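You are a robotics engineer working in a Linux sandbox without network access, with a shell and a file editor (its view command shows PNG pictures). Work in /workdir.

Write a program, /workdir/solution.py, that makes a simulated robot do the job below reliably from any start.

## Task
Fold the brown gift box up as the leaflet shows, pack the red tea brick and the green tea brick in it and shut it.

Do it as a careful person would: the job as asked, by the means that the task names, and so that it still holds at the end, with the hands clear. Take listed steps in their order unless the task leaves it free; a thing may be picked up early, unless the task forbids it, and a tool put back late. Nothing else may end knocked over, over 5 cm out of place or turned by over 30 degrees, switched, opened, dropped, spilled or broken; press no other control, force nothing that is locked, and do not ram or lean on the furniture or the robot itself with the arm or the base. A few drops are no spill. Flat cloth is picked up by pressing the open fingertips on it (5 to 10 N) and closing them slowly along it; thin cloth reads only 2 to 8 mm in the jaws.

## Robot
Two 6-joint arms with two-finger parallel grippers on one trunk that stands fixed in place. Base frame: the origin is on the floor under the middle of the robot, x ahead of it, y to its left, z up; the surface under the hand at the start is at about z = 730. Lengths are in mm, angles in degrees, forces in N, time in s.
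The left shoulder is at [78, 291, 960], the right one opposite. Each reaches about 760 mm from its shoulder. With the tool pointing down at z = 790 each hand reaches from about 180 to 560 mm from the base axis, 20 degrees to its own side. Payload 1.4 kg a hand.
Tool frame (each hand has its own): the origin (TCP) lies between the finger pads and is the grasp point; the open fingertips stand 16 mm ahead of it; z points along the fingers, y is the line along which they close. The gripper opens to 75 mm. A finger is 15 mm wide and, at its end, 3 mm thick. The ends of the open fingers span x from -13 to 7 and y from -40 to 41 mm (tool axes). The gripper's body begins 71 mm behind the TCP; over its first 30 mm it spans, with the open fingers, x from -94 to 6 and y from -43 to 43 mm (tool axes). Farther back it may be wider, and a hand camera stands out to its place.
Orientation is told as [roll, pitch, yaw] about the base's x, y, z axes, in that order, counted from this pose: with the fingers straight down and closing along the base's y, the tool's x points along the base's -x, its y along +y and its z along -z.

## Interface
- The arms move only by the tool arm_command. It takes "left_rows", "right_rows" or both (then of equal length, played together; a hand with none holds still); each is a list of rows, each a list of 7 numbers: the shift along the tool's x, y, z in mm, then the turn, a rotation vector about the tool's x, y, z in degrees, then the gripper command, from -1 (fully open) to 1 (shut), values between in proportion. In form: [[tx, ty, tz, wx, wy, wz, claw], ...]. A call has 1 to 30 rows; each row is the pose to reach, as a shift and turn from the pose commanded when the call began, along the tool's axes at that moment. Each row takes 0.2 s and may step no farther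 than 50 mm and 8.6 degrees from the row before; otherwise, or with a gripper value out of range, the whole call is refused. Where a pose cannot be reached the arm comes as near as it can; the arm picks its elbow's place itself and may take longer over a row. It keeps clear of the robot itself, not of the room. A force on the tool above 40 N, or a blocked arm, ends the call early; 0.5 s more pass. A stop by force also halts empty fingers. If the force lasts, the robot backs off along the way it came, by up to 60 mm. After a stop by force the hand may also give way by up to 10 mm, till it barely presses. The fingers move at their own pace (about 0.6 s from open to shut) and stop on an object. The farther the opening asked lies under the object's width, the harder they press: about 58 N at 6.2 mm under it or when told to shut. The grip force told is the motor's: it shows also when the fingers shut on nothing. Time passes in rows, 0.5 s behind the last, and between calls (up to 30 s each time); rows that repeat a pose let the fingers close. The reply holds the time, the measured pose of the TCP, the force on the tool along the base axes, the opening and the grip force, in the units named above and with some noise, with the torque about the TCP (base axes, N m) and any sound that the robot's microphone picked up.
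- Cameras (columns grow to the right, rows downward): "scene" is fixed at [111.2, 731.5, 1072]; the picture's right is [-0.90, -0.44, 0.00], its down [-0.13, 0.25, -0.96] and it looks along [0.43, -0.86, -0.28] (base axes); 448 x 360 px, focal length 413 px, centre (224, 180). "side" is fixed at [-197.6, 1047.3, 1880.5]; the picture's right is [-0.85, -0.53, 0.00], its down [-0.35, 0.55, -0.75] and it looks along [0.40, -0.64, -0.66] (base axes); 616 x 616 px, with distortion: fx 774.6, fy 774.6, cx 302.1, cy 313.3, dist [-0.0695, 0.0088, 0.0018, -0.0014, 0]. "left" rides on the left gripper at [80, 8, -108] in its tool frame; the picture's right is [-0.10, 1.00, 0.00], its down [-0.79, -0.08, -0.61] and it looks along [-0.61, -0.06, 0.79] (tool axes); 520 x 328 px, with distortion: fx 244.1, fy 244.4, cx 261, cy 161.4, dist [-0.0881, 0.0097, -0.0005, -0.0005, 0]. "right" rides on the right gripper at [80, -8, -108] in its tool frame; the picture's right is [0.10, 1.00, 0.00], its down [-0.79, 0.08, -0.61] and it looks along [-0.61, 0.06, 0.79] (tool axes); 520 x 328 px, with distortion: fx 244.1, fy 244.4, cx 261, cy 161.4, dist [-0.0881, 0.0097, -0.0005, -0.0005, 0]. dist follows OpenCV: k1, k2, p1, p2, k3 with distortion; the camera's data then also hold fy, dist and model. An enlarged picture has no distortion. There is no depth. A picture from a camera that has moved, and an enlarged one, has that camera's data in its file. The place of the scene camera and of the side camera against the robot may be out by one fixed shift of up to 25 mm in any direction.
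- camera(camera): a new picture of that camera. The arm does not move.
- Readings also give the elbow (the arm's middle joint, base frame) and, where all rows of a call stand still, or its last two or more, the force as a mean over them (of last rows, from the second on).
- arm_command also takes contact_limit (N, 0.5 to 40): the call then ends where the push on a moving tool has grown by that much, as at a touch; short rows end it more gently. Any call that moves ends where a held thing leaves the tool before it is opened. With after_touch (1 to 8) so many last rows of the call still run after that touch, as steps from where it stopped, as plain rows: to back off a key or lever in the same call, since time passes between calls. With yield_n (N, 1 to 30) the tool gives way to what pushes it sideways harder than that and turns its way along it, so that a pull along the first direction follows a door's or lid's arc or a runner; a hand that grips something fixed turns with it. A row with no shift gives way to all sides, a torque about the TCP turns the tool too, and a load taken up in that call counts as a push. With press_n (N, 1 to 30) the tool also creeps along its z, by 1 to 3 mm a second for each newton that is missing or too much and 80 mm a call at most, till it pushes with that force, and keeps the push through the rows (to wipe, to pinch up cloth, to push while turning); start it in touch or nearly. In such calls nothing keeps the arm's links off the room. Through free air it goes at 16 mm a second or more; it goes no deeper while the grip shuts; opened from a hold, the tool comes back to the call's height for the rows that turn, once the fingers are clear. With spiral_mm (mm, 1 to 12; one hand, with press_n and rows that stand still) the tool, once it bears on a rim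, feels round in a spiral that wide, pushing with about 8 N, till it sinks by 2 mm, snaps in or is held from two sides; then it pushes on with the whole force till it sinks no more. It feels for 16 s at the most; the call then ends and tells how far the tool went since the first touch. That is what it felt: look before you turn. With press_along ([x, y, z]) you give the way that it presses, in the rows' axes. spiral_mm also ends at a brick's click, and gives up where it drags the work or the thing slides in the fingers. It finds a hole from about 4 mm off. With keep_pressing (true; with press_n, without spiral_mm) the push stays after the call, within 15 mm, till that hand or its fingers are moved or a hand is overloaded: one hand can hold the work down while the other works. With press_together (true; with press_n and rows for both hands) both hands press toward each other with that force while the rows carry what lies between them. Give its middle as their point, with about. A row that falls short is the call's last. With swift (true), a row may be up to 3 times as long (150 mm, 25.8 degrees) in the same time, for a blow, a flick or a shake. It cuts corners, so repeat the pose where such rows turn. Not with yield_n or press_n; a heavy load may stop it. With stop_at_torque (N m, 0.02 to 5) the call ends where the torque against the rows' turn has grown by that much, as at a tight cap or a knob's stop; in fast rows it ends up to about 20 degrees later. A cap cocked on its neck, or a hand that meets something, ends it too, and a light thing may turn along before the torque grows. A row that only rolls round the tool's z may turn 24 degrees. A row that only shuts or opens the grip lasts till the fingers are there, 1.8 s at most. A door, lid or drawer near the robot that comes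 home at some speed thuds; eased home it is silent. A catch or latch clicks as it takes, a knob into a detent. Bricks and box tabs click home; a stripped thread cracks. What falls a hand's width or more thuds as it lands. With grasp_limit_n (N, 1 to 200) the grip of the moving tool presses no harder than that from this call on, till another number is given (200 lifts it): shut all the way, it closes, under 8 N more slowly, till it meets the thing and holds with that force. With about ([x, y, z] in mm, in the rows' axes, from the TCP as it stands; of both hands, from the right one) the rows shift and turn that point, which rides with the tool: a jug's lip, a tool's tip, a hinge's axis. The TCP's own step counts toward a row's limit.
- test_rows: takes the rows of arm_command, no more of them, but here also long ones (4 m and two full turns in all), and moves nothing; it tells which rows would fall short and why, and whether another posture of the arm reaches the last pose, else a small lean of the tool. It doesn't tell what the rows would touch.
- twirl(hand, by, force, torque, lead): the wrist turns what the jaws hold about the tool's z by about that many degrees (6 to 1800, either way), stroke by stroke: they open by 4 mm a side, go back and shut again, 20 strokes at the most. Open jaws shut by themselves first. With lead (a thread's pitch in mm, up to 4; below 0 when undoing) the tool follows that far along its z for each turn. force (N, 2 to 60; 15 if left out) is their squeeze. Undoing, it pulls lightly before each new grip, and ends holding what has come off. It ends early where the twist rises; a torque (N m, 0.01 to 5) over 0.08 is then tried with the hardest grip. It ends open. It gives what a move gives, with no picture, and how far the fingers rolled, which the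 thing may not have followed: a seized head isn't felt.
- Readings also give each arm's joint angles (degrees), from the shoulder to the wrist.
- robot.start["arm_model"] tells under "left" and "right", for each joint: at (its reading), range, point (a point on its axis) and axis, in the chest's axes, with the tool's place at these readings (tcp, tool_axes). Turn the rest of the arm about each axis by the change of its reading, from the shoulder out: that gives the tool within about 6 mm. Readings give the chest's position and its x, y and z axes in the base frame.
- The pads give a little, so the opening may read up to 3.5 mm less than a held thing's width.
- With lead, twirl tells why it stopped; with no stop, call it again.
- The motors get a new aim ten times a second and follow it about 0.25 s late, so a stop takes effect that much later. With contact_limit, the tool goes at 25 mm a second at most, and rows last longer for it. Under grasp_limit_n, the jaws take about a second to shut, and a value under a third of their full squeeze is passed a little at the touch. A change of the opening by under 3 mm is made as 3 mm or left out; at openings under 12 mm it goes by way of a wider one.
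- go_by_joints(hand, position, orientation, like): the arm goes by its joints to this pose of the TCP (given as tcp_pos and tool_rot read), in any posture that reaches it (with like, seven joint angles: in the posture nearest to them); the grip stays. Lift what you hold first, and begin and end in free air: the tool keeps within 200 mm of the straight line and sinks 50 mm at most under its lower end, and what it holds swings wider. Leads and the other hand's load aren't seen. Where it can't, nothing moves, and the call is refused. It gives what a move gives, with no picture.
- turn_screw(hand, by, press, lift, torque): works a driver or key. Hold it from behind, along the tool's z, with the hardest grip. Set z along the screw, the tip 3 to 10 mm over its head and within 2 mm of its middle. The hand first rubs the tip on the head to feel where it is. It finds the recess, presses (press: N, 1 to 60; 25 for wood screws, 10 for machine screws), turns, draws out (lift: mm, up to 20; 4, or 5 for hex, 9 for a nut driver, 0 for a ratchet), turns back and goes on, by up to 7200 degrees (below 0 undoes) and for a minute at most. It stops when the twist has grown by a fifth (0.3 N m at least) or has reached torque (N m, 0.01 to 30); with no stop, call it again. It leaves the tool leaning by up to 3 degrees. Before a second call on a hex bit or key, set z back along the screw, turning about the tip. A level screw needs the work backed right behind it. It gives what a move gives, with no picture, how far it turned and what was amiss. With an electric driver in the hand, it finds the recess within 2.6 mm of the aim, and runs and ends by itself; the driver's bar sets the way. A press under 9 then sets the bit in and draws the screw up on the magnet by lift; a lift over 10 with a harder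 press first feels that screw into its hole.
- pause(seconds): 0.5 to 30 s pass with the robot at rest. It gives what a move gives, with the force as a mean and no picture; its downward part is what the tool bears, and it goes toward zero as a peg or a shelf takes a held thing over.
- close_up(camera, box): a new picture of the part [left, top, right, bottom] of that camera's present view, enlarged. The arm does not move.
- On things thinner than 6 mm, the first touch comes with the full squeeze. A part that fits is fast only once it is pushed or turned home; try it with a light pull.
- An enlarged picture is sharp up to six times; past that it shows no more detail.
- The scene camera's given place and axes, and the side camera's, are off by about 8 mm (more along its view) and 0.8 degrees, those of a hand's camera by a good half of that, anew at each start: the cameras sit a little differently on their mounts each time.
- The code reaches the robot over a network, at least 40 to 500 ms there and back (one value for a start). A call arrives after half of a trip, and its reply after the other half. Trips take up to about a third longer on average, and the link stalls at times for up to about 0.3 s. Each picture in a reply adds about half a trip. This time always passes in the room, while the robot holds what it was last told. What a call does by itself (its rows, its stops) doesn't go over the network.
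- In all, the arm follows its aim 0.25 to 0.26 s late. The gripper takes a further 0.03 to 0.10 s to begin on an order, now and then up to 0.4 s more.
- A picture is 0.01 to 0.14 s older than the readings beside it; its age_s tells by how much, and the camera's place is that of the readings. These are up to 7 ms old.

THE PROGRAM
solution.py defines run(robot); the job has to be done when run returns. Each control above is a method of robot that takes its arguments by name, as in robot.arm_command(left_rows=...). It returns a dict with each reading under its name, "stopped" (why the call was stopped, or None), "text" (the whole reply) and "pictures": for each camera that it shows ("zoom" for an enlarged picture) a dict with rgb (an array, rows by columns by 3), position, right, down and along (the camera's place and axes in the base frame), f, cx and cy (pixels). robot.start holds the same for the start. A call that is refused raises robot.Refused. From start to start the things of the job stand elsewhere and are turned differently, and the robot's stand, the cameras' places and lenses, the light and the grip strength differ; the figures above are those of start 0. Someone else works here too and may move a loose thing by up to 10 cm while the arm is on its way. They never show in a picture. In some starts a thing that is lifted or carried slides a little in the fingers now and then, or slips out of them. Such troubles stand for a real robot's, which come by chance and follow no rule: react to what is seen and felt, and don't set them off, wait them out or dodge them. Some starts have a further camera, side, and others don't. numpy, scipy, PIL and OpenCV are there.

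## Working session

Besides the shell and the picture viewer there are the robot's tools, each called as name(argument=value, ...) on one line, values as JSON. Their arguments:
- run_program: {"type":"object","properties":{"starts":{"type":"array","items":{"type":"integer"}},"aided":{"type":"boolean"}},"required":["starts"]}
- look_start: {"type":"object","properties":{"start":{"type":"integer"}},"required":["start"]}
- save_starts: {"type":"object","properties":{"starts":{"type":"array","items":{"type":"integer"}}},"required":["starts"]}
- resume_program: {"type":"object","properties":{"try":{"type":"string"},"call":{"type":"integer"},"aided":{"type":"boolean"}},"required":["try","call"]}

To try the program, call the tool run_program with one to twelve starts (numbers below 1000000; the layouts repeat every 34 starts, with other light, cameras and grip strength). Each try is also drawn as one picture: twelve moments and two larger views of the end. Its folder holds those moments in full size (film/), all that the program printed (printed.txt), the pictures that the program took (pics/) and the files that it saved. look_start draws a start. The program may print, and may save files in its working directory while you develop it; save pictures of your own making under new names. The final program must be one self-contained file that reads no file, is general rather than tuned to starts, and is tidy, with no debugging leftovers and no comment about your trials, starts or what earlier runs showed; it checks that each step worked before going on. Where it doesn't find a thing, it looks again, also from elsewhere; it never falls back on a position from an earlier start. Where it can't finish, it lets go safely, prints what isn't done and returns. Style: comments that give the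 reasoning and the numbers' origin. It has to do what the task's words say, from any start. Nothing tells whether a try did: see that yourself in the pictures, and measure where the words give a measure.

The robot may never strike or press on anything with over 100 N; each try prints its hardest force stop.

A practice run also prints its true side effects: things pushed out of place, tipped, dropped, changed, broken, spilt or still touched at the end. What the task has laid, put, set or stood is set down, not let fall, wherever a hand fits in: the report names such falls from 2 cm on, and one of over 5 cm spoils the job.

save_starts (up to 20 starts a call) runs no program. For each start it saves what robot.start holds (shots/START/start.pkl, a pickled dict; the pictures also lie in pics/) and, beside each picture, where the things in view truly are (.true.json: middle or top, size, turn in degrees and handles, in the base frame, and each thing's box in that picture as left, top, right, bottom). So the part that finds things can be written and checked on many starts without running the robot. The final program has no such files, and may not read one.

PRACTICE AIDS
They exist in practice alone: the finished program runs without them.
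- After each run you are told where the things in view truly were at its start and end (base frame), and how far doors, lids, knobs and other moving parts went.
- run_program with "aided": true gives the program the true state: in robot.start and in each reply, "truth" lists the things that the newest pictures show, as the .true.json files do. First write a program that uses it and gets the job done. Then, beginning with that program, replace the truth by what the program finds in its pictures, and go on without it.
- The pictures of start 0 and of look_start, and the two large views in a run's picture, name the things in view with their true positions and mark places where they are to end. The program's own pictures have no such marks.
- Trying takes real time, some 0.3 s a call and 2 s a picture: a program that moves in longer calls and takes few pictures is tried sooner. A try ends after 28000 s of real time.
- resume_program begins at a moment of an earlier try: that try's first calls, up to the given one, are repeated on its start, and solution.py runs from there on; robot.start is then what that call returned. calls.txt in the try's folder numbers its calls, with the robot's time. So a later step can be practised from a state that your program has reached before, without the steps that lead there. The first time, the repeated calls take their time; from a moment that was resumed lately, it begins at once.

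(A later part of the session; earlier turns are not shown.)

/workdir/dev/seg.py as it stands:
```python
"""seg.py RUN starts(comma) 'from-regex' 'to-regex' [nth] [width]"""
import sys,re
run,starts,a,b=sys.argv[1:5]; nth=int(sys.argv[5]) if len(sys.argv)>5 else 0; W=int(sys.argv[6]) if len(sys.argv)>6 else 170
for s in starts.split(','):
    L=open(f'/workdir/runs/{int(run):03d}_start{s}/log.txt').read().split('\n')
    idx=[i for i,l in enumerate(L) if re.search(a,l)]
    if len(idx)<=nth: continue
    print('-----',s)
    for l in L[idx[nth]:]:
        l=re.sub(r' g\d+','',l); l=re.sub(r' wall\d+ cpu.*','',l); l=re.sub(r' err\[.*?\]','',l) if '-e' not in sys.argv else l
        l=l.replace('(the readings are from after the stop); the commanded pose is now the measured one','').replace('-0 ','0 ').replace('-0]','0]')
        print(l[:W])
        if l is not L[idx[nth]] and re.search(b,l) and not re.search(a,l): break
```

```bash
cd /workdir
for s in 49 36 40 42 44 46 48 50 51 52 54 55; do echo "--- $s"; grep "== mark\|AGAIN\|STUCK\|WALL" runs/049_start$s/log.txt | sed -e 's/ wall[0-9]* cpu.*//' -e 's/ call [0-9]*//' -e 's/== mark //' -e 's/room where the \([a-z]*\) brick lay/park/' | awk '/^AGAIN/{sub(/ [lr]:F.*B\[[-0-9 ]*\][-0-9]*/,""); gsub(/ [A-Z]+=[-0-9]+/,""); print "\n   !! " substr($0,7,110); next} /^recovered/{next} {printf "%s; ", $0}'; echo; done
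```

```text
--- 49
park t33; 
   !! c25 t48 park as the arm can: row 1 (row 1: the arm can't take that pose from this posture; short by 6.0

   !! c55 t83 park stopped in row 8 (right hand): the force on the tool passed its limit at 42 N (the reading

   !! c67 t103 park as the arm can: row 1 (row 1: the arm can't take that pose from this posture; short by 6.0
park t156; right side t271; moved t291; 
   !! c198 t361 left side stopped in row 17 (right hand): the held thing left the tool; the commanded pose is now th
moved t370; moved t370; moved t370; STUCK the left side is out of reach; 
--- 36
park t34; park t59; left side t182; moved t210; moved t236; right side t359; right front ear t402; left front ear t450; inner wall t502; front wall t562; tabs t628; right back ear t679; moved t708; left back ear t756; lid flap t842; left lid wing t970; moved t1005; right lid wing t1123; 
   !! c450 t1162 back wall stopped in row 3 (right hand): the force on the tool passed its limit at 40 N (the readin
back wall t1222; STUCK the red brick cannot be carried; 
--- 40
park t34; park t62; right side t210; 
   !! c120 t285 left side as the arm can: row 2 (row 2: joint 4 at its end (1 is at the shoulder); short by 9.0 mm a

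   !! c137 t319 left side stopped in row 11 (left hand): the force on the tool passed its limit at 42 N (the reading
moved t356; left side t430; right front ear t471; left front ear t515; inner wall t561; front wall t618; 
   !! c282 t682 tabs stopped in row 2 (right hand): the force on the tool passed its limit at 40 N (the reading
tabs t755; left back ear t803; 
   !! c344 t845 moving the box the jaws have missed the card
moved t876; right back ear t920; lid flap t1043; right lid wing t1153; moved t1186; 
   !! c545 t1322 left lid wing stopped in row 15 (left hand): the force on the tool passed its limit at 44 N (the re

   !! c569 t1368 left lid wing stopped in row 17 (left hand): the force on the tool passed its limit at 41 N (the re
moved t1402; 
   !! c587 t1409 left lid wing the box is not where it was

   !! c590 t1417 B[338 60]59 left lid wing as the arm can: row 12 (row 12: joint 4 at its end (1 is at the shoulder)

   !! c615 t1460 left lid wing stopped in row 19 (left hand): the force on the tool passed its limit at 43 N (the re
STUCK left lid wing: stopped in row 19 (left hand): the force on the tool passed its limit at 43 N (the readings are from after the stop); the commanded pose is now the measured one; 
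--- 42
park t32; park t54; right side t200; left side t344; moved t378; left front ear t419; right front ear t462; inner wall t509; front wall t562; tabs t617; left back ear t665; moved t709; right back ear t751; lid flap t852; right lid wing t981; moved t1014; left lid wing t1121; back wall t1168; green tea brick t1198; moved t1226; red tea brick t1251; 
   !! c564 t1326 lid the lid does not stay shut

   !! c609 t1413 lid the lid does not stay shut

   !! c655 t1502 lid the lid does not stay shut
moved t1540; WALL 679; 
--- 44
park t32; park t53; left side t164; moved t190; right side t332; right front ear t374; left front ear t422; inner wall t511; front wall t566; tabs t642; right back ear t691; moved t720; left back ear t766; lid flap t862; left lid wing t977; moved t1011; right lid wing t1123; back wall t1173; red tea brick t1206; moved t1234; green tea brick t1260; 
   !! c541 t1321 lid stopped in row 11 (right hand): the held thing left the tool; the commanded pose is now th
lid t1369; 
--- 46
park t30; park t51; right side t162; moved t180; left side t290; right front ear t332; left front ear t378; inner wall t424; front wall t480; tabs t573; left back ear t618; moved t667; right back ear t710; lid flap t788; right lid wing t899; moved t950; left lid wing t1062; 
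   !! c459 t1097 back wall stopped in row 4 (left hand): the force on the tool passed its limit at 40 N (the reading
back wall t1147; green tea brick t1175; moved t1194; 
   !! c515 t1232 red tea brick the box is not where it was
red tea brick t1286; moved t1308; 
   !! c580 t1367 lid stopped in row 9 (left hand): the held thing left the tool; the commanded pose is now the 
lid t1418; 
--- 48
park t29; park t58; left side t202; right side t344; moved t376; right front ear t415; left front ear t456; inner wall t502; front wall t555; 
   !! c274 t613 tabs stopped in row 1 (left hand): the force on the tool passed its limit at 40 N (the readings
tabs t687; right back ear t733; moved t777; left back ear t820; lid flap t893; left lid wing t997; moved t1030; right lid wing t1219; back wall t1266; red tea brick t1296; moved t1322; green tea brick t1346; 
   !! c595 t1366 lid stopped in row 18 (left hand): the force on the tool passed its limit at 40 N (the reading

   !! c623 t1417 lid the box is not where it was

   !! c656 t1477 lid stopped in row 4 (left hand): the force on the tool passed its limit at 41 N (the readings
moved t1519; 
   !! c695 t1563 lid the box is not where it was
WALL 706; 
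--- 50
park t38; park t64; right side t212; moved t240; moved t262; left side t411; left front ear t456; right front ear t507; inner wall t557; front wall t620; tabs t700; left back ear t753; moved t783; right back ear t832; lid flap t918; right lid wing t1063; moved t1098; left lid wing t1298; back wall t1350; 
   !! c537 t1392 green tea brick the box is not where it was
green tea brick t1449; moved t1478; red tea brick t1506; WALL 622; 
--- 51
park t48; park t72; right side t184; moved t210; left side t329; left front ear t372; right front ear t421; inner wall t470; front wall t528; 
   !! c256 t618 tabs the front wall does not lock

   !! c299 t716 tabs the front wall does not lock

   !! c343 t817 tabs the front wall does not lock

   !! c399 t935 tabs the front wall does not lock

   !! c428 t997 tabs stopped in row 1 (left hand): the arm was blocked (hand on something outside); the command
STUCK tabs: stopped in row 1 (left hand): the arm was blocked (hand on something outside); the commanded pose is now the measured one; 
--- 52
park t41; park t64; left side t190; right side t369; moved t423; left front ear t472; right front ear t522; inner wall t577; front wall t640; tabs t715; left back ear t766; moved t817; right back ear t866; lid flap t956; right lid wing t1083; moved t1120; left lid wing t1269; back wall t1326; green tea brick t1360; moved t1391; 
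   !! c510 t1427 red tea brick the box is not where it was
red tea brick t1475; moved t1493; 
   !! c572 t1576 lid the lid does not stay shut
WALL 614; 
--- 54
park t33; park t53; left side t166; right side t313; moved t360; left front ear t403; right front ear t448; inner wall t493; front wall t548; 
   !! c270 t625 tabs the front wall does not lock

   !! c306 t697 tabs stopped in row 2 (right hand): the force on the tool passed its limit at 40 N (the reading

   !! c330 t740 tabs stopped in row 8 (right hand): the force on the tool passed its limit at 40 N (the reading
tabs t835; left back ear t880; moved t924; right back ear t967; 
   !! c592 t1218 lid flap the lid flap does not stay up

   !! c634 t1292 lid flap stopped in row 13 (right hand): the held thing left the tool; the commanded pose is now th
lid flap t1340; moved t1380; left lid wing t1515; right lid wing t1627; moved t1649; WALL 798; 
--- 55
park t54; park t77; right side t208; left side t376; moved t412; left front ear t459; right front ear t509; inner wall t562; front wall t626; 
   !! c258 t690 tabs stopped in row 2 (right hand): the force on the tool passed its limit at 40 N (the reading

   !! c292 t770 tabs stopped in row 2 (right hand): the force on the tool passed its limit at 40 N (the reading

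   !! c317 t828 tilt2 tabs stopped in row 8 (left hand): the force on the tool passed its limit at 40 N (the reading

   !! c363 t938 tabs the front wall does not lock

   !! c407 t1048 tabs the front wall does not lock
STUCK tabs: the front wall does not lock; 
```

```bash
cd /workdir && python3 dev/seg.py 049 36,40,42,44,46,48,50,51,52,54,55 'WORK tabs' '== mark tabs|AGAIN' 0 190 | grep -v "look \|^hold\|^touch\|^over\|^turn95\|^stood\|left the tool" | sed -e 's/ B\[[-0-9 ]*\][-0-9]*//' -e 's/ [LR][FB]E=[-0-9]*//g' -e 's/ [lr]:F\[[-0-9 ]*\] w0.0//'
```

```text
----- 36
WORK tabs left 10
ready c238 t606 l:F[-9 1 -1] w38.3 tilt1 WT=59 IW=10 FW=93 BW=1 [33.3 55.6] [5.2 29.6]
turn135 c240 t611 l:F[-6 -4 26] w31.1 RS=82 WT=37 IW=72 FW=92 LS=82 [38.8 28.3] [8.1 23.4]
down c241 t614 l:F[-2 0 4] w29.7 RS=88 WT=80 IW=64 FW=90 LS=88
squeezed c242 t617 l:F[0 -2 0] w8.6 tilt1 WT=70 IW=110 [8.3 6.8]
  # 243 ['heard: click, click']
wiped c243 t622 l:F[-2 -1 19] w9.2 WT=81 IW=100 [10.5 -2.5]
opened c244 t623 l:F[0 1 -1] w40.1 WT=80 IW=99
rolled c247 t628 l:F[-1 2 -1] w40.1 BW=0
== mark tabs call 247 t628
----- 40
WORK tabs right 12
ready c273 t658 r:F[-9 -3 1] w37.7 [31.4 60.6] [3.7 35.0]
turn135 c275 t663 r:F[-10 -6 29] w31.7 LS=81 WT=37 IW=69 [35.9 36.7] [4.6 31.7]
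down c276 t666 r:F[-2 -1 3] w30.2 LS=87 FW=87 WT=78 RS=87
squeezed c277 t669 r:F[-1 -3 0] w8.3 FW=90 WT=69 IW=112 [7.3 8.2]
wiped c278 t673 r:F[-2 -3 25] w9.1 LS=88 WT=75 IW=105 [7.1 3.4]
squeezed c280 t678 r:F[-1 -3 2] w8.6 WT=75 IW=106 RS=88 [7.6 9.4]
wiped c281 t681 r:F[-3 -3 27] w8.8 WT=79 IW=102 [6.8 4.1]
  # 282 ['stopped in row 2 (right hand): the force on the tool passed its limit at 40 N ']
AGAIN c282 t682 r:F[-1 -2 7] w14.6 FW=89 IW=100 tabs stopped in row 2 (right hand): the force on the tool passed its limit at 40 N (the reading
----- 42
WORK tabs right 14
ready c258 t596 r:F[-7 -3 -1] w37.9 WT=55 IW=14 [31.7 58.3] [3.8 32.5]
turn135 c261 t603 r:F[-3 2 4] w29.8 LS=88 RS=88 WT=80 IW=57 BW=0 FW=88 [34.5 23.4] [4.9 19.9]
down c262 t605 r:F[-3 2 3] w30.0 LS=89 RS=89 WT=89 IW=58
squeezed c263 t608 r:F[-1 -2 0] w8.4 LS=88 RS=88 WT=70 IW=110 FW=90 [8.9 8.4]
  # 264 ['heard: click, click']
wiped c264 t612 r:F[-2 1 22] w9.1 WT=80 IW=100 [9.3 2.4]
opened c265 t613 r:F[-1 -2 1] w40.1 IW=98
rolled c268 t617 r:F[-1 0 -1] w40.1
== mark tabs call 268 t617
----- 44
WORK tabs left 10
ready c254 t610 l:F[-11 1 1] w37.9 tilt2 WT=58 IW=17 BW=2 [32.1 57.2] [4.3 31.4]
turn135 c257 t617 l:F[-5 2 2] w30.2 WT=84 IW=55 FW=90 LS=88 RS=88 [34.6 20.2] [4.6 16.6]
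down c258 t619 l:F[-4 0 5] w30.2 WT=91 LS=89 RS=89
squeezed c259 t622 l:F[-2 1 -3] w8.5 tilt1 WT=71 IW=109 LS=88 RS=88 [8.7 10.1]
wiped c260 t626 l:F[-2 -1 27] w8.5 WT=72 IW=108 [9.8 -0.1]
  # 262 ['heard: click, click']
squeezed c262 t632 l:F[-1 -2 0] w8.7 tilt1 WT=80 IW=100 BW=2 [7.1 7.8]
wiped c263 t636 l:F[-3 -2 27] w8.5 LS=88 [9.0 -0.2]
opened c264 t638 l:F[0 0 -1] w39.6 IW=99
rolled c267 t642 l:F[1 1 -1] w39.6 BW=0
== mark tabs call 267 t642
----- 46
WORK tabs right 12
ready c223 t521 r:F[-7 -2 -1] w38.4 WT=50 [32.6 57.4] [4.5 31.2]
turn135 c225 t526 r:F[-4 -1 13] w31.2 RS=83 LS=83 WT=48 IW=79 FW=91 [35.9 26.8] [5.0 22.5]
down c227 t530 r:F[-4 1 4] w29.3 RS=87 LS=87 WT=77 IW=72 FW=89
squeezed c228 t533 r:F[-1 -2 0] w8.6 WT=68 IW=112 FW=90 [7.8 7.9]
wiped c229 t537 r:F[-2 -3 22] w9.1 RS=88 LS=88 WT=78 IW=102 [7.9 2.0]
squeezed c231 t542 r:F[-1 -3 2] w8.6 WT=76 IW=105 [8.0 7.2]
wiped c232 t545 r:F[-2 -4 26] w8.9 WT=76 IW=104 [7.4 2.7]
squeezed c234 t550 r:F[-1 -3 2] w8.6 WT=75 IW=106 [8.1 7.3]
wiped c235 t553 r:F[-3 -3 21] w9.5 WT=78 IW=103 [8.4 0.1]
opened c237 t557 r:F[1 -2 -1] w40.5 WT=77 FW=89
  # 247 ['heard: click, click']
pressed c247 t569 r:F[0 2 2] w0.0 WT=81 IW=98
rolled c249 t573 r:F[-1 1 0] w0.0
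== mark tabs call 249 t573
----- 48
WORK tabs left 14
ready c264 t590 l:F[-8 3 1] w38.3 [33.5 60.9] [5.5 34.8]
turn135 c266 t595 l:F[-3 1 4] w31.3 RS=85 LS=85 FW=91 WT=58 IW=72 [38.7 27.9] [7.7 23.4]
down c268 t598 l:F[-3 -1 3] w30.2 RS=88 LS=88 FW=87 WT=81 IW=66
squeezed c269 t601 l:F[0 2 -2] w8.7 FW=90 WT=71 IW=109 [9.9 7.2]
wiped c270 t604 l:F[-1 1 24] w8.4 [9.9 2.3]
squeezed c272 t609 l:F[-2 -3 0] w8.7 WT=76 IW=104 [9.9 9.2]
wiped c273 t612 l:F[-2 0 28] w8.7 [9.7 3.3]
  # 274 ['stopped in row 1 (left hand): the force on the tool passed its limit at 40 N ']
AGAIN c274 t613 l:F[-1 3 7] w17.7 IW=102 tabs stopped in row 1 (left hand): the force on the tool passed its limit at 40 N (the readings
----- 50
WORK tabs right 10
ready c261 t667 r:F[-9 -1 -1] w37.8 IW=13 WT=57 FW=93 [32.0 55.0] [4.2 29.3]
turn135 c263 t672 r:F[-4 -1 4] w30.7 RS=87 IW=68 WT=72 FW=90 LS=87 [35.5 20.8] [5.1 16.8]
down c264 t674 r:F[-3 1 4] w30.7 RS=88 IW=63 WT=82 FW=88 LS=88
squeezed c265 t678 r:F[-1 2 0] w8.6 IW=110 WT=70 FW=90 [9.3 7.3]
wiped c266 t682 r:F[-2 1 27] w9.0 IW=103 WT=78 [11.1 0.3]
  # 268 ['heard: click, click']
squeezed c268 t688 r:F[-1 1 0] w8.6 tilt1 IW=101 WT=80 [7.6 7.6]
wiped c269 t692 r:F[-2 2 28] w8.6 [11.1 -0.8]
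opened c270 t694 r:F[0 0 -1] w39.7 IW=100
rolled c273 t700 r:F[-1 -1 -2] w39.7 BW=0
== mark tabs call 273 t700
----- 51
WORK tabs right 10
ready c238 t570 r:F[-13 2 4] w37.8 tilt3 WT=52 IW=20 [32.8 54.4] [5.4 28.4]
turn135 c240 t575 r:F[-8 6 27] w31.0 LS=81 FW=92 WT=30 IW=78 [36.4 25.0] [5.8 20.5]
down c242 t579 r:F[-5 1 6] w30.2 LS=84 FW=90 WT=48 IW=94 RS=84
squeezed c243 t583 r:F[-2 1 0] w8.6 tilt1 LS=87 WT=60 IW=119 RS=87 [7.6 3.9]
wiped c244 t587 r:F[-4 2 27] w8.3 WT=62 IW=118 [9.3 -4.4]
squeezed c246 t592 r:F[0 1 -8] w9.0 tilt3 WT=63 IW=117 BW=3 [6.8 0.3]
wiped c247 t597 r:F[-4 -1 15] w8.6 WT=67 IW=113 BW=2 RS=88 [8.5 -9.7]
squeezed c249 t602 r:F[0 2 -8] w9.0 tilt3 WT=64 IW=116 BW=3 [7.0 0.5]
wiped c250 t606 r:F[-4 -1 17] w8.6 WT=67 IW=113 BW=2 [8.6 -9.2]
opened c252 t611 r:F[2 0 -2] w40.3 tilt3 LS=84 FW=77 WT=43 IW=76 BW=3 RS=85
rolled c256 t618 r:F[0 -1 0] w40.0 LS=80 FW=53 IW=63 BW=0 RS=83
AGAIN c256 t618 r:F[0 -1 0] w40.0 tabs the front wall does not lock
----- 52
WORK tabs right 14
ready c252 t684 r:F[-7 -1 -1] w37.7 tilt1 BW=1 FW=92 WT=56 IW=11 [32.7 58.0] [5.0 32.3]
turn135 c254 t690 r:F[-5 0 13] w29.4 LS=84 RS=84 FW=91 WT=53 IW=78 [35.8 27.4] [6.6 23.4]
down c255 t692 r:F[-4 3 3] w29.1 LS=87 RS=87 FW=87 WT=76 IW=72
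squeezed c256 t695 r:F[-1 0 0] w8.5 LS=88 RS=88 FW=90 WT=69 IW=111 [9.6 6.8]
wiped c257 t699 r:F[-1 -2 23] w9.0 WT=74 IW=106 [9.3 1.8]
squeezed c259 t705 r:F[-1 -3 2] w8.6 WT=76 IW=104 [10.0 9.0]
  # 260 ['heard: click, click']
wiped c260 t708 r:F[-2 -1 26] w8.8 WT=80 IW=100 [9.1 3.6]
opened c261 t710 r:F[0 1 1] w39.9 FW=89 WT=80 IW=99
rolled c264 t715 r:F[1 0 -2] w39.9
== mark tabs call 264 t715
----- 54
WORK tabs right 14
ready c253 t586 r:F[-7 -2 -1] w37.5 WT=57 IW=13 BW=1 [33.3 55.9] [5.9 30.3]
turn135 c255 t590 r:F[-4 -1 15] w30.2 RS=83 LS=83 FW=91 WT=47 IW=81 [39.2 28.3] [9.3 23.9]
down c257 t594 r:F[-2 2 3] w30.0 RS=86 LS=86 FW=87 WT=70 IW=76
squeezed c258 t598 r:F[0 -3 0] w8.5 RS=88 LS=88 FW=90 WT=69 IW=111 [12.1 6.4]
wiped c259 t601 r:F[-1 -2 24] w8.5 [12.5 1.5]
squeezed c261 t606 r:F[0 -4 2] w8.5 WT=70 IW=110 [12.9 8.2]
wiped c262 t609 r:F[-1 -2 26] w8.5 [11.8 2.9]
squeezed c264 t614 r:F[-2 1 -1] w8.5 [12.1 8.8]
wiped c265 t617 r:F[-1 -1 26] w8.5 [12.0 3.7]
opened c267 t621 r:F[4 0 -1] w41.2 RS=86 LS=86 FW=81 WT=53 IW=72
rolled c270 t625 r:F[0 -1 -2] w41.0 RS=84 LS=84 FW=53 WT=47 IW=62
AGAIN c270 t625 r:F[0 -1 -2] w41.0 tabs the front wall does not lock
----- 55
WORK tabs right 14
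ready c251 t672 r:F[-7 -1 -1] w37.6 FW=92 [31.6 56.3] [3.8 31.0]
turn135 c253 t677 r:F[-8 1 17] w30.8 IW=77 WT=38 FW=92 [30.9 32.0] [0.3 28.2]
down c255 t682 r:F[-5 -1 4] w29.1 IW=59 WT=88 FW=89 LS=89 RS=89
squeezed c256 t685 r:F[-3 -2 2] w8.7 IW=110 WT=70 FW=90 LS=88 RS=88 [3.6 8.6]
wiped c257 t689 r:F[-3 0 27] w8.5 [2.5 5.1]
  # 258 ['stopped in row 2 (right hand): the force on the tool passed its limit at 40 N ']
AGAIN c258 t690 r:F[-1 2 2] w17.5 IW=108 tabs stopped in row 2 (right hand): the force on the tool passed its limit at 40 N (the reading
```

```bash
cd /workdir && for s in 36 40 42 44 46 48 50 51 52 54 55; do echo "--- $s"; grep "^squeezed.*\[.*\]$\|^wiped\|^opened\|heard\|^pressed\|WORK tabs" runs/049_start$s/log.txt | sed -e 's/ B\[[-0-9 ]*\][-0-9]*//' -e 's/ [LR][FB]E=[-0-9]*//g' -e 's/ [LR]S=[-0-9]*//g' -e 's/ [lr]:F\[[-0-9 ]*\] w0.0 g[0-9]*//' -e 's/ c[0-9]* t[0-9]*//' -e 's/ \[[-0-9. ]*\]$//' -e 's/ [lr]:F\[[-0-9]* [-0-9]* / F/' -e 's/squeezed/sq/' -e 's/ BW=[0-9]*//' -e 's/ IW=[0-9]*//' | head -24 | tr '\n' '|'; echo; done
```

```text
--- 36
WORK tabs left 10|sq F0] w8.6 g51 tilt1 WT=70|  # 243 ['heard: click, click']|wiped F19] w9.2 g15 WT=81|opened F-1] w40.1 g0 WT=80|
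--- 40
WORK tabs right 12|sq F0] w8.3 g50 FW=90 WT=69|wiped F25] w9.1 g15 WT=75|sq F2] w8.6 g50 WT=75|wiped F27] w8.8 g26 WT=79|WORK tabs right 12|  # 310 ['heard: click, click']|sq F6] w8.6 g50|wiped F30] w9.1 g14|opened F17] w39.5 g0|
--- 42
WORK tabs right 14|sq F-0] w8.4 g44 WT=70 FW=90|  # 264 ['heard: click, click']|wiped F22] w9.1 g16 WT=80|opened F1] w40.1 g0|pressed F0] w21.1 g0 LID=35 LF=58|pressed F3] w20.9 g0 LID=40 LF=69|pressed F4] w20.9 g0 LID=40 LF=72|
--- 44
WORK tabs left 10|sq F-3] w8.5 g41 tilt1 WT=71|wiped F27] w8.5 g40 WT=72|  # 262 ['heard: click, click']|sq F0] w8.7 g42 tilt1 WT=80|wiped F27] w8.5 g41|opened F-1] w39.6 g0|pressed F3] w21.4 g0 LLW=97 LID=96 RLW=96 LF=84|pressed F2] w21.4 g0|
--- 46
WORK tabs right 12|sq F0] w8.6 g50 WT=68 FW=90|wiped F22] w9.1 g15 WT=78|sq F2] w8.6 g50 WT=76|wiped F26] w8.9 g26 WT=76|sq F2] w8.6 g50 WT=75|wiped F21] w9.5 g10 WT=78|opened F-1] w40.5 g0 WT=77 FW=89|  # 247 ['heard: click, click']|pressed F2] w0.0 g34 WT=81|pressed F2] w20.9 g0 LID=93 LF=86|pressed F9] w20.7 g0 LID=94 LF=85|
--- 48
WORK tabs left 14|sq F-2] w8.7 g42 FW=90 WT=71|wiped F24] w8.4 g42|sq F-0] w8.7 g42 WT=76|wiped F28] w8.7 g42|WORK tabs left 13|sq F1] w8.7 g41 WT=79|wiped F28] w8.7 g41|  # 305 ['heard: click, click']|sq F2] w8.7 g42|wiped F27] w8.7 g42|opened F5] w39.4 g0|
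--- 50
WORK tabs right 10|sq F-0] w8.6 g41 WT=70 FW=90|wiped F27] w9.0 g16 WT=78|  # 268 ['heard: click, click']|sq F0] w8.6 g41 tilt1 WT=80|wiped F28] w8.6 g41|opened F-1] w39.7 g0|pressed F0] w21.1 g0 LID=37 LF=57|
--- 51
WORK tabs right 10|sq F-0] w8.6 g43 tilt1 WT=60|wiped F27] w8.3 g42 WT=62|sq F-8] w9.0 g40 tilt3 WT=63|wiped F15] w8.6 g22 WT=67|sq F-8] w9.0 g40 tilt3 WT=64|wiped F17] w8.6 g38 WT=67|opened F-2] w40.3 g3 tilt3 FW=77 WT=43|WORK tabs right 8|sq F-2] w8.6 g41 tilt1 FW=90 WT=64|wiped F27] w8.6 g41|sq F-5] w8.6 g42 tilt2 WT=69|wiped F23] w8.6 g42 WT=71|sq F-5] w8.6 g42 tilt2 WT=69|wiped F24] w8.6 g40 WT=70|opened F-0] w40.0 g2 FW=82 WT=53|WORK tabs right 7|sq F2] w8.6 g41 tilt1 WT=61|wiped F19] w9.4 g15 WT=72|sq F-3] w8.6 g41 tilt3 FW=90 WT=68|wiped F20] w9.0 g24 WT=70|sq F-3] w8.6 g41 tilt3 WT=68|wiped F13] w9.4 g10 WT=72|opened F-1] w40.0 g0 FW=82 WT=53|
--- 52
WORK tabs right 14|sq F0] w8.5 g40 FW=90 WT=69|wiped F23] w9.0 g16 WT=74|sq F2] w8.6 g42 WT=76|  # 260 ['heard: click, click']|wiped F26] w8.8 g23 WT=80|opened F1] w39.9 g0 FW=89 WT=80|pressed F12] w21.1 g0 LID=90 LF=-35|
--- 54
WORK tabs right 14|sq F0] w8.5 g42 FW=90 WT=69|wiped F24] w8.5 g43|sq F2] w8.5 g41 WT=70|wiped F26] w8.5 g42|sq F-1] w8.5 g42|wiped F26] w8.5 g42|opened F-1] w41.2 g2 FW=81 WT=53|WORK tabs right 14|sq F0] w8.5 g43 FW=90 WT=69|wiped F26] w8.5 g43|sq F1] w8.5 g42 WT=74|wiped F27] w8.5 g41|WORK tabs right 12|WORK tabs right 12|sq F1] w8.8 g41 WT=76|wiped F28] w8.5 g42|sq F4] w8.8 g41|wiped F29] w8.5 g41 WT=77|sq F2] w8.8 g41|wiped F27] w8.5 g41|opened F3] w40.5 g1|  # 375 ['heard: click, click']|pressed F23] w0.0 g39 WT=90|
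--- 55
WORK tabs right 14|sq F2] w8.7 g43 WT=70 FW=90|wiped F27] w8.5 g44|WORK tabs right 14|sq F3] w9.2 g40 WT=68|wiped F28] w9.2 g41|WORK tabs right 12|WORK tabs right 12|sq F1] w8.8 g42 WT=66|wiped F27] w8.7 g41|sq F0] w8.7 g43 tilt2 WT=69 FW=90|wiped F18] w8.7 g43 WT=70|sq F-0] w8.8 g42 tilt2|wiped F18] w8.7 g42|opened F-2] w39.8 g2 tilt1 WT=56 FW=83|WORK tabs right 11|sq F-0] w8.3 g42 WT=65|wiped F27] w8.3 g43|sq F-0] w8.5 g43 WT=69|wiped F27] w8.5 g42|sq F-4] w8.5 g44 tilt1|wiped F24] w8.5 g43|opened F-2] w39.8 g2 WT=54 FW=81|
```

```bash
cd /workdir && python3 dev/seg.py 049 42,44,46,48,50,52 'WORK lid (left|right)' '== mark lid |AGAIN|WALL' 0 230 | sed -e 's/ [LR]FE=[-0-9]*//g' -e 's/ c[0-9]* t[0-9]*//'
```

```text
----- 42
WORK lid right 12
  look left c530 met0.84 box[346.2 81.5 -74.4] LS=85/90/90/90 RBE=77/84
hold l:F[-3 1 15] w0.0 B[351 95]-72 WT=84 IW=95 FW=91
  look right c534 met0.76 box[351.2 83.5 -73.5] FW=86/91 WT=77/85 LS=85/90/90/91 RBE=76/84
leaning l:F[0 0 13] w0.0 r:F[2 -2 1] w0.0 B[351 95]-72 LBE=90 RS=89 WT=85 IW=94 BW=91 LID=63 [76.4 90.8] [0.5 39.4]
  look left c539 met0.74 box[349.8 84.7 -74.0] WT=77/85 BW=87/78 LID=52/65 LF=54/41 LS=85/90/90 LBE=83/89/90 RBE=76/88
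taken l:F[-8 -2 -4] w19.9 r:F[10 1 12] w0.0 B[350 103]-72 LBE=89 BW=80 FW=89 LID=65 RBE=89 LF=74 [67.0 96.0] [-6.9 74.0]
  look right c545 met0.60 box[349.4 84.9 -73.8] WT=77/85 BW=86/69 LID=52/57 LS=85/90/90 LBE=83/88/90 RBE=77/87
ridge l:F[-5 0 -1] w20.6 r:F[5 -3 11] w0.0 B[351 102]-73 BW=73 LID=64 LF=43 [-15.4 14.9] [13.1 91.0]
ridge l:F[-4 1 -1] w20.6 r:F[5 -2 18] w0.0 B[351 102]-73 [-15.5 14.0] [13.0 90.9]
  look left c551 met0.62 box[351.6 88.6 -73.9] WT=77/85 BW=86/74 LF=54/43 LS=85/90/90 LBE=83/88/90 RBE=77/88
placed l:F[-4 1 -1] w20.6 r:F[5 -2 18] w0.0 B[351 102]-73 [-18.4 14.0] [16.2 90.6]
turn156 l:F[-4 -2 0] w20.6 r:F[4 0 17] w0.0 B[351 102]-73 LF=54 [-17.9 14.1] [16.7 84.4]
turn158 l:F[-7 0 0] w20.4 r:F[5 -1 20] w0.0 B[351 102]-73 LF=70 [-17.7 13.9] [19.8 76.1]
turn159 l:F[-8 1 -1] w20.4 r:F[7 -3 16] w0.0 B[351 102]-73 LF=82 [-17.3 13.9] [22.9 70.9]
turn160 l:F[-7 -1 -2] w20.4 r:F[8 -3 17] w0.0 B[352 102]-73 LF=91 [-16.9 14.1] [26.4 67.6]
turn165 l:F[-3 -1 1] w20.9 r:F[5 -1 16] w0.0 B[352 103]-73 LS=90 LF=102 [-16.8 14.1] [31.2 62.1]
turn169.5 l:F[-2 0 1] w20.9 r:F[5 -1 16] w0.0 B[352 103]-73 LF=98 [-16.5 14.0] [31.9 56.3]
released l:F[-1 1 -1] w20.9 r:F[1 1 13] w0.0 B[352 103]-73 LF=84 [-18.8 12.1] [16.2 52.5]
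pressed l:F[-1 -1 0] w21.1 r:F[0 0 0] w0.0 B[352 103]-73 LBE=86 BW=47 LID=35 RBE=85 LF=58
  look left c564 met0.86 box[346.2 90.0 -73.0] WT=77/85 BW=54/47 LID=28/35 LS=85/90/90/90 RBE=77/85
shut l:F[1 1 0] w21.1 r:F[0 0 0] w0.0 B[352 103]-73 82.3493246923749
AGAIN l:F[1 1 0] w21.1 r:F[0 0 0] w0.0 B[352 103]-73 lid the lid does not stay shut
----- 44
WORK lid left 14
  look right c514 met0.81 box[346.2 -83.0 75.4]/90 LBE=76/85 RS=85/91
hold r:F[-6 -1 15] w0.0 B[346 -91]75 WT=83 IW=96 FW=91
  look left c518 met0.89 box[349.1 -82.6 74.6] WT=76/84/91 LBE=76/85 RS=85/91/90
leaning l:F[1 3 2] w0.0 r:F[-4 -1 13] w0.0 B[346 -91]75 WT=84 IW=95 LBE=90 BW=91 LID=64 [75.2 89.4] [-2.9 39.2]
  look right c523 met0.79 box[349.1 -82.6 74.6] WT=76/84/90 LBE=75/90 RS=85/91/90 RBE=85/90
taken l:F[1 1 0] w0.0 r:F[0 0 2] w21.0 B[346 -92]75 FW=89 RBE=90 LID=65 [77.5 89.8] [2.5 82.9]
  look left c528 met0.85 box[349.1 -82.5 74.6] WT=76/84/90 LBE=76/90 RS=85/91/90 RBE=85/90
ridge l:F[3 0 18] w0.0 r:F[0 0 2] w21.0 B[346 -92]75 [-20.7 19.2] [2.7 82.3]
ridge l:F[2 0 19] w0.0 r:F[-1 0 1] w21.0 B[346 -92]75 [-20.9 19.0] [2.7 82.3]
  look right c534 met0.83 box[349.5 -84.2 74.7] WT=76/84/90 LBE=76/90 RS=85/91/90 RBE=85/90
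placed l:F[2 0 19] w0.0 r:F[-1 0 1] w21.0 B[346 -92]75 [-22.5 19.0] [4.5 82.0]
turn156 l:F[3 -1 20] w0.0 r:F[-2 2 1] w21.0 B[346 -93]75 LID=67 LF=65 [-22.3 18.7] [6.3 77.5]
turn158 l:F[2 -2 20] w0.0 r:F[-3 0 3] w21.1 B[346 -93]75 LID=68 LF=87 [-22.3 18.9] [11.0 70.3]
turn159 l:F[7 2 17] w0.0 r:F[-6 1 3] w21.1 B[346 -93]75 LID=69 LF=101 [-21.7 18.7] [14.6 65.8]
turn160 l:F[7 1 18] w0.0 r:F[-6 0 3] w21.1 B[346 -93]75 LID=70 LF=114 [-21.7 18.7] [18.1 62.9]
turn165 l:F[5 1 17] w0.0 r:F[-4 1 2] w21.1 B[346 -93]75 LID=75 LF=118 [-21.6 18.7] [17.1 52.8]
turn169.5 l:F[6 1 17] w0.0 r:F[-6 0 3] w21.6 B[346 -93]75 LID=80 [-21.7 18.7] [16.7 44.5]
  # 541 ['stopped in row 11 (right hand): the held thing left the tool; the commanded pose is now the measured one']
AGAIN l:F[1 0 6] w0.0 r:F[0 0 0] w21.0 B[346 -93]75 LID=82 LF=95 lid stopped in row 11 (right hand): the held thing left the tool; the commanded pose is now th
----- 46
WORK lid right 15
  look left c553 met0.85 box[346.5 -75.3 -75.9] FW=85/89 WT=51/80 IW=46/98/90/90
hold l:F[-6 1 15] w0.0 B[337 -70]-76 FW=91
  look right c557 met0.85 box[346.7 -75.3 -75.8] FW=85/91 WT=51/80 IW=45/98/91/90
leaning l:F[-5 1 12] w0.0 r:F[2 0 1] w0.0 B[337 -71]-76 RBE=90 BW=91 LID=60 [76.2 91.4] [-4.6 37.1]
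  look left c562 met0.81 box[346.7 -75.3 -75.9] FW=85/89 WT=51/80 IW=45/98/90/90 RBE=83/90
taken l:F[0 0 1] w21.1 r:F[1 1 1] w0.0 B[337 -70]-76 FW=89 LID=66 LF=58 [77.2 90.3] [5.1 84.7]
  look right c568 met0.82 box[346.6 -75.3 -75.9] FW=85/89 WT=51/80 IW=45/98/90 LBE=85/90/90 RBE=82/90
ridge l:F[0 0 1] w21.1 r:F[1 -1 28] w0.0 B[337 -70]-76 LBE=90 [-25.3 24.0] [5.0 83.9]
  look left c573 met0.87 box[346.6 -74.2 -75.6] FW=85/89 WT=51/80 IW=45/98/90 LBE=85/90/90 RBE=82/90
placed l:F[0 0 1] w21.1 r:F[1 -1 28] w0.0 B[337 -70]-76 [-26.2 24.0] [6.1 84.6]
turn156 l:F[-2 -1 2] w21.1 r:F[2 -2 28] w0.0 B[337 -70]-76 LID=67 LF=67 [-25.5 24.6] [8.8 80.4]
turn158 l:F[-3 0 2] w21.1 r:F[5 0 25] w0.0 B[337 -70]-76 RBE=89 LBE=89 BW=84 LID=76 LF=76 [-28.9 24.8] [12.9 72.7]
turn159 l:F[-5 -2 3] w21.3 r:F[4 -1 25] w0.0 B[337 -70]-76 LID=76 LF=93 [-29.0 24.8] [17.0 68.9]
turn160 l:F[-6 0 3] w21.3 r:F[4 -1 24] w0.0 B[338 -70]-76 LID=77 LF=99 [-29.0 24.8] [17.8 63.8]
turn165 l:F[-5 1 3] w20.9 r:F[3 -1 25] w0.0 B[338 -70]-76 BW=85 LLW=97 RLW=98 LID=82 LF=106 [-28.7 24.8] [18.0 54.3]
turn169.5 l:F[-6 0 3] w21.3 r:F[4 -1 24] w0.0 B[338 -71]-76 LID=85 LF=104 [-28.7 24.8] [16.8 45.0]
  # 580 ['stopped in row 9 (left hand): the held thing left the tool; the commanded pose is now the measured one']
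AGAIN l:F[0 0 1] w20.5 r:F[0 1 4] w0.0 B[338 -71]-76 BW=86 LF=90 lid stopped in row 9 (left hand): the held thing left the tool; the commanded pose is now the 
----- 48
WORK lid left 13
  look right c590 met0.78 box[346.9 -83.1 74.6]/90 LBE=76/84 RS=84/90/90 RBE=80/86
hold r:F[-7 -1 19] w0.0 B[366 -69]73 LS=89 FW=91 WT=86 IW=93
  look left c594 met0.78 box[354.6 -75.1 74.1] FW=86/91 WT=81/87 IW=96/92 BW=87/40 LID=93/9 LF=85/56/91 LBE=76/84 RS=84/90/91 RBE=80/86
  # 595 ['stopped in row 18 (left hand): the force on the tool passed its limit at 40 N ']
AGAIN l:F[6 0 7] w0.0 r:F[-4 -1 4] w0.0 B[366 -69]73 RBE=110 WT=89 IW=90 BW=92 LBE=110 LID=67 LLW=92 LF=60 lid stopped in row 18 (left hand): the force on the tool passed its limit at 40 N (the reading
----- 50
WORK lid right 15
  look left c587 met0.80 box[354.4 113.5 -75.0]/90 RS=84/90/90 RBE=81/86
hold l:F[-3 1 15] w0.0 B[358 137]-75 IW=96 WT=83 FW=91
  look right c592 met0.81 box[358.2 113.3 -73.9] WT=76/84/91 RS=84/90/90 RBE=81/86
leaning l:F[-2 0 12] w0.0 r:F[4 -2 2] w0.0 B[358 137]-75 IW=95 WT=84 RBE=90 BW=91 LID=66 [74.0 91.2] [-0.0 38.5]
  look left c597 met0.70 box[358.3 113.4 -73.9] WT=76/84 BW=88/79 LID=53/66 LF=54/46/90 LBE=84/88 RS=84/90/90 RBE=81/89
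taken l:F[-8 -3 -5] w20.2 r:F[10 1 15] w0.0 B[359 145]-75 FW=89 BW=89 LBE=89 LID=55 LLW=95 LF=93 [71.7 101.7] [-7.8 74.2]
  look right c603 met0.69 box[358.1 112.5 -73.7] WT=76/84 BW=87/70/90 RS=84/90/90 RBE=80/88
ridge l:F[-7 0 -1] w20.5 r:F[5 -1 10] w0.0 B[360 145]-76 RBE=88 BW=73 LID=64 LLW=94 LF=44 [-14.7 15.0] [11.4 91.8]
ridge l:F[-6 1 -1] w20.5 r:F[6 -3 17] w0.0 B[360 145]-76 LBE=88 [-14.3 13.8] [11.0 91.5]
ridge l:F[-5 1 -1] w20.5 r:F[5 -2 18] w0.0 B[360 145]-76 LF=43 [-14.5 13.5] [11.0 91.4]
ridge l:F[-5 0 -1] w20.5 r:F[4 0 22] w0.0 B[361 145]-76 LLW=93 [-14.8 12.8] [10.9 91.4]
  look left c611 met0.58 box[359.4 118.0 -75.2] WT=76/84 BW=87/74 LF=54/43/90 LBE=84/88 RS=84/90/90 RBE=80/88
placed l:F[-5 0 -1] w20.5 r:F[4 0 22] w0.0 B[361 145]-76 [-19.8 12.8] [16.3 91.0]
turn156 l:F[-6 -2 -2] w20.5 r:F[7 -3 20] w0.0 B[361 145]-76 LLW=92 LF=51 [-19.4 12.1] [15.8 85.3]
turn158 l:F[-6 -1 0] w20.5 r:F[6 -1 22] w0.0 B[362 145]-77 LF=66 [-18.9 12.2] [19.1 77.9]
turn159 l:F[-8 0 -2] w20.2 r:F[9 -4 20] w0.0 B[363 146]-77 LF=78 [-18.1 12.6] [22.3 72.1]
turn160 l:F[-8 -1 -3] w20.2 r:F[7 -1 21] w0.0 B[363 146]-77 LF=87 [-18.2 12.6] [25.6 68.8]
turn165 l:F[-4 -2 1] w20.8 r:F[5 0 19] w0.0 B[363 146]-77 LF=100 [-18.0 12.6] [30.8 64.0]
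turn169.5 l:F[-3 0 1] w20.8 r:F[5 0 19] w0.0 B[363 147]-77 LF=97 [-17.9 12.5] [32.2 57.5]
released l:F[-2 1 1] w20.8 r:F[4 0 15] w0.0 B[363 147]-77 BW=74 LF=81 [-20.5 9.3] [16.0 53.9]
pressed l:F[-1 0 0] w21.1 r:F[-1 1 0] w0.0 B[363 147]-77 RBE=87 BW=50 LBE=86 LID=37 LF=57
WALL 622
----- 52
WORK lid right 15
  look left c540 met0.81 box[326.3 -1.4 -90.7] BW=43/38/90/90 RBE=75/87
hold l:F[-6 1 14] w0.0 B[328 -6]-91 FW=91
  look right c545 met0.91 box[326.0 0.7 -90.9] WT=75/80 BW=44/38/91/91 RBE=75/87
leaning l:F[-5 0 13] w0.0 r:F[5 -1 5] w0.0 B[328 -7]-91 BW=91 RBE=90 LID=68 [73.8 88.9] [-5.5 33.8]
  look left c550 met0.77 box[326.0 0.6 -91.0] WT=75/80 LF=56/-19/90 LBE=83/90/90 RBE=75/90
taken l:F[1 0 1] w21.1 r:F[1 0 1] w0.0 B[330 -5]-92 LBE=90 FW=89 LID=72 LF=-15 [78.3 90.3] [4.8 83.5]
  look right c555 met0.87 box[326.1 0.6 -91.0] WT=75/80 LID=67/72 LF=56/-15/90 LBE=82/90/90 RBE=76/90
ridge l:F[0 0 1] w21.1 r:F[3 -1 27] w0.0 B[330 -5]-92 [-21.2 22.5] [5.3 82.5]
  look left c559 met0.76 box[324.8 4.3 -90.8] WT=75/80 LF=56/-15/90 LBE=82/90/90 RBE=76/90
placed l:F[0 0 1] w21.1 r:F[3 -1 27] w0.0 B[330 -5]-92 [-24.8 22.5] [9.4 82.9]
turn156 l:F[0 0 2] w21.1 r:F[6 -3 25] w0.0 B[330 -4]-91 LID=73 [-24.0 22.2] [10.1 79.4]
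turn158 l:F[-2 -2 2] w21.1 r:F[5 -3 26] w0.0 B[330 -4]-91 LID=75 [-23.7 22.3] [14.3 73.0]
turn159 l:F[-6 -1 1] w21.3 r:F[8 -1 26] w0.0 B[330 -4]-91 LID=79 [-23.5 22.2] [13.9 65.6]
turn160 l:F[-1 -1 2] w21.1 r:F[5 -1 25] w0.0 B[330 -3]-91 LID=77 [-23.0 21.9] [22.2 66.0]
turn165 l:F[0 -1 2] w21.1 r:F[5 -2 25] w0.0 B[330 -3]-91 LID=81 [-22.5 21.9] [22.9 57.5]
turn169.5 l:F[-1 0 2] w21.1 r:F[5 -2 24] w0.0 B[331 -2]-91 LID=86 [-22.0 22.0] [22.8 48.5]
released l:F[1 1 1] w20.8 r:F[3 -1 21] w0.0 B[331 -1]-91 LID=88 [-22.7 20.4] [10.6 44.7]
pressed l:F[0 1 12] w21.1 r:F[-1 1 -1] w0.0 B[331 -1]-91 LS=89 BW=90 LID=90 LF=-35
  look left c572 met0.72 box[328.2 14.3 -91.3] WT=75/80 BW=57/50 LID=43/52 LF=58/-11/90 LBE=82/90/90 RBE=76/87
shut l:F[1 2 0] w21.1 r:F[-1 1 0] w0.0 B[332 6]-91 BW=50 RBE=87 LID=52 LF=-11 99.16678484644426
AGAIN l:F[1 2 0] w21.1 r:F[-1 1 0] w0.0 B[332 6]-91 lid the lid does not stay shut
```

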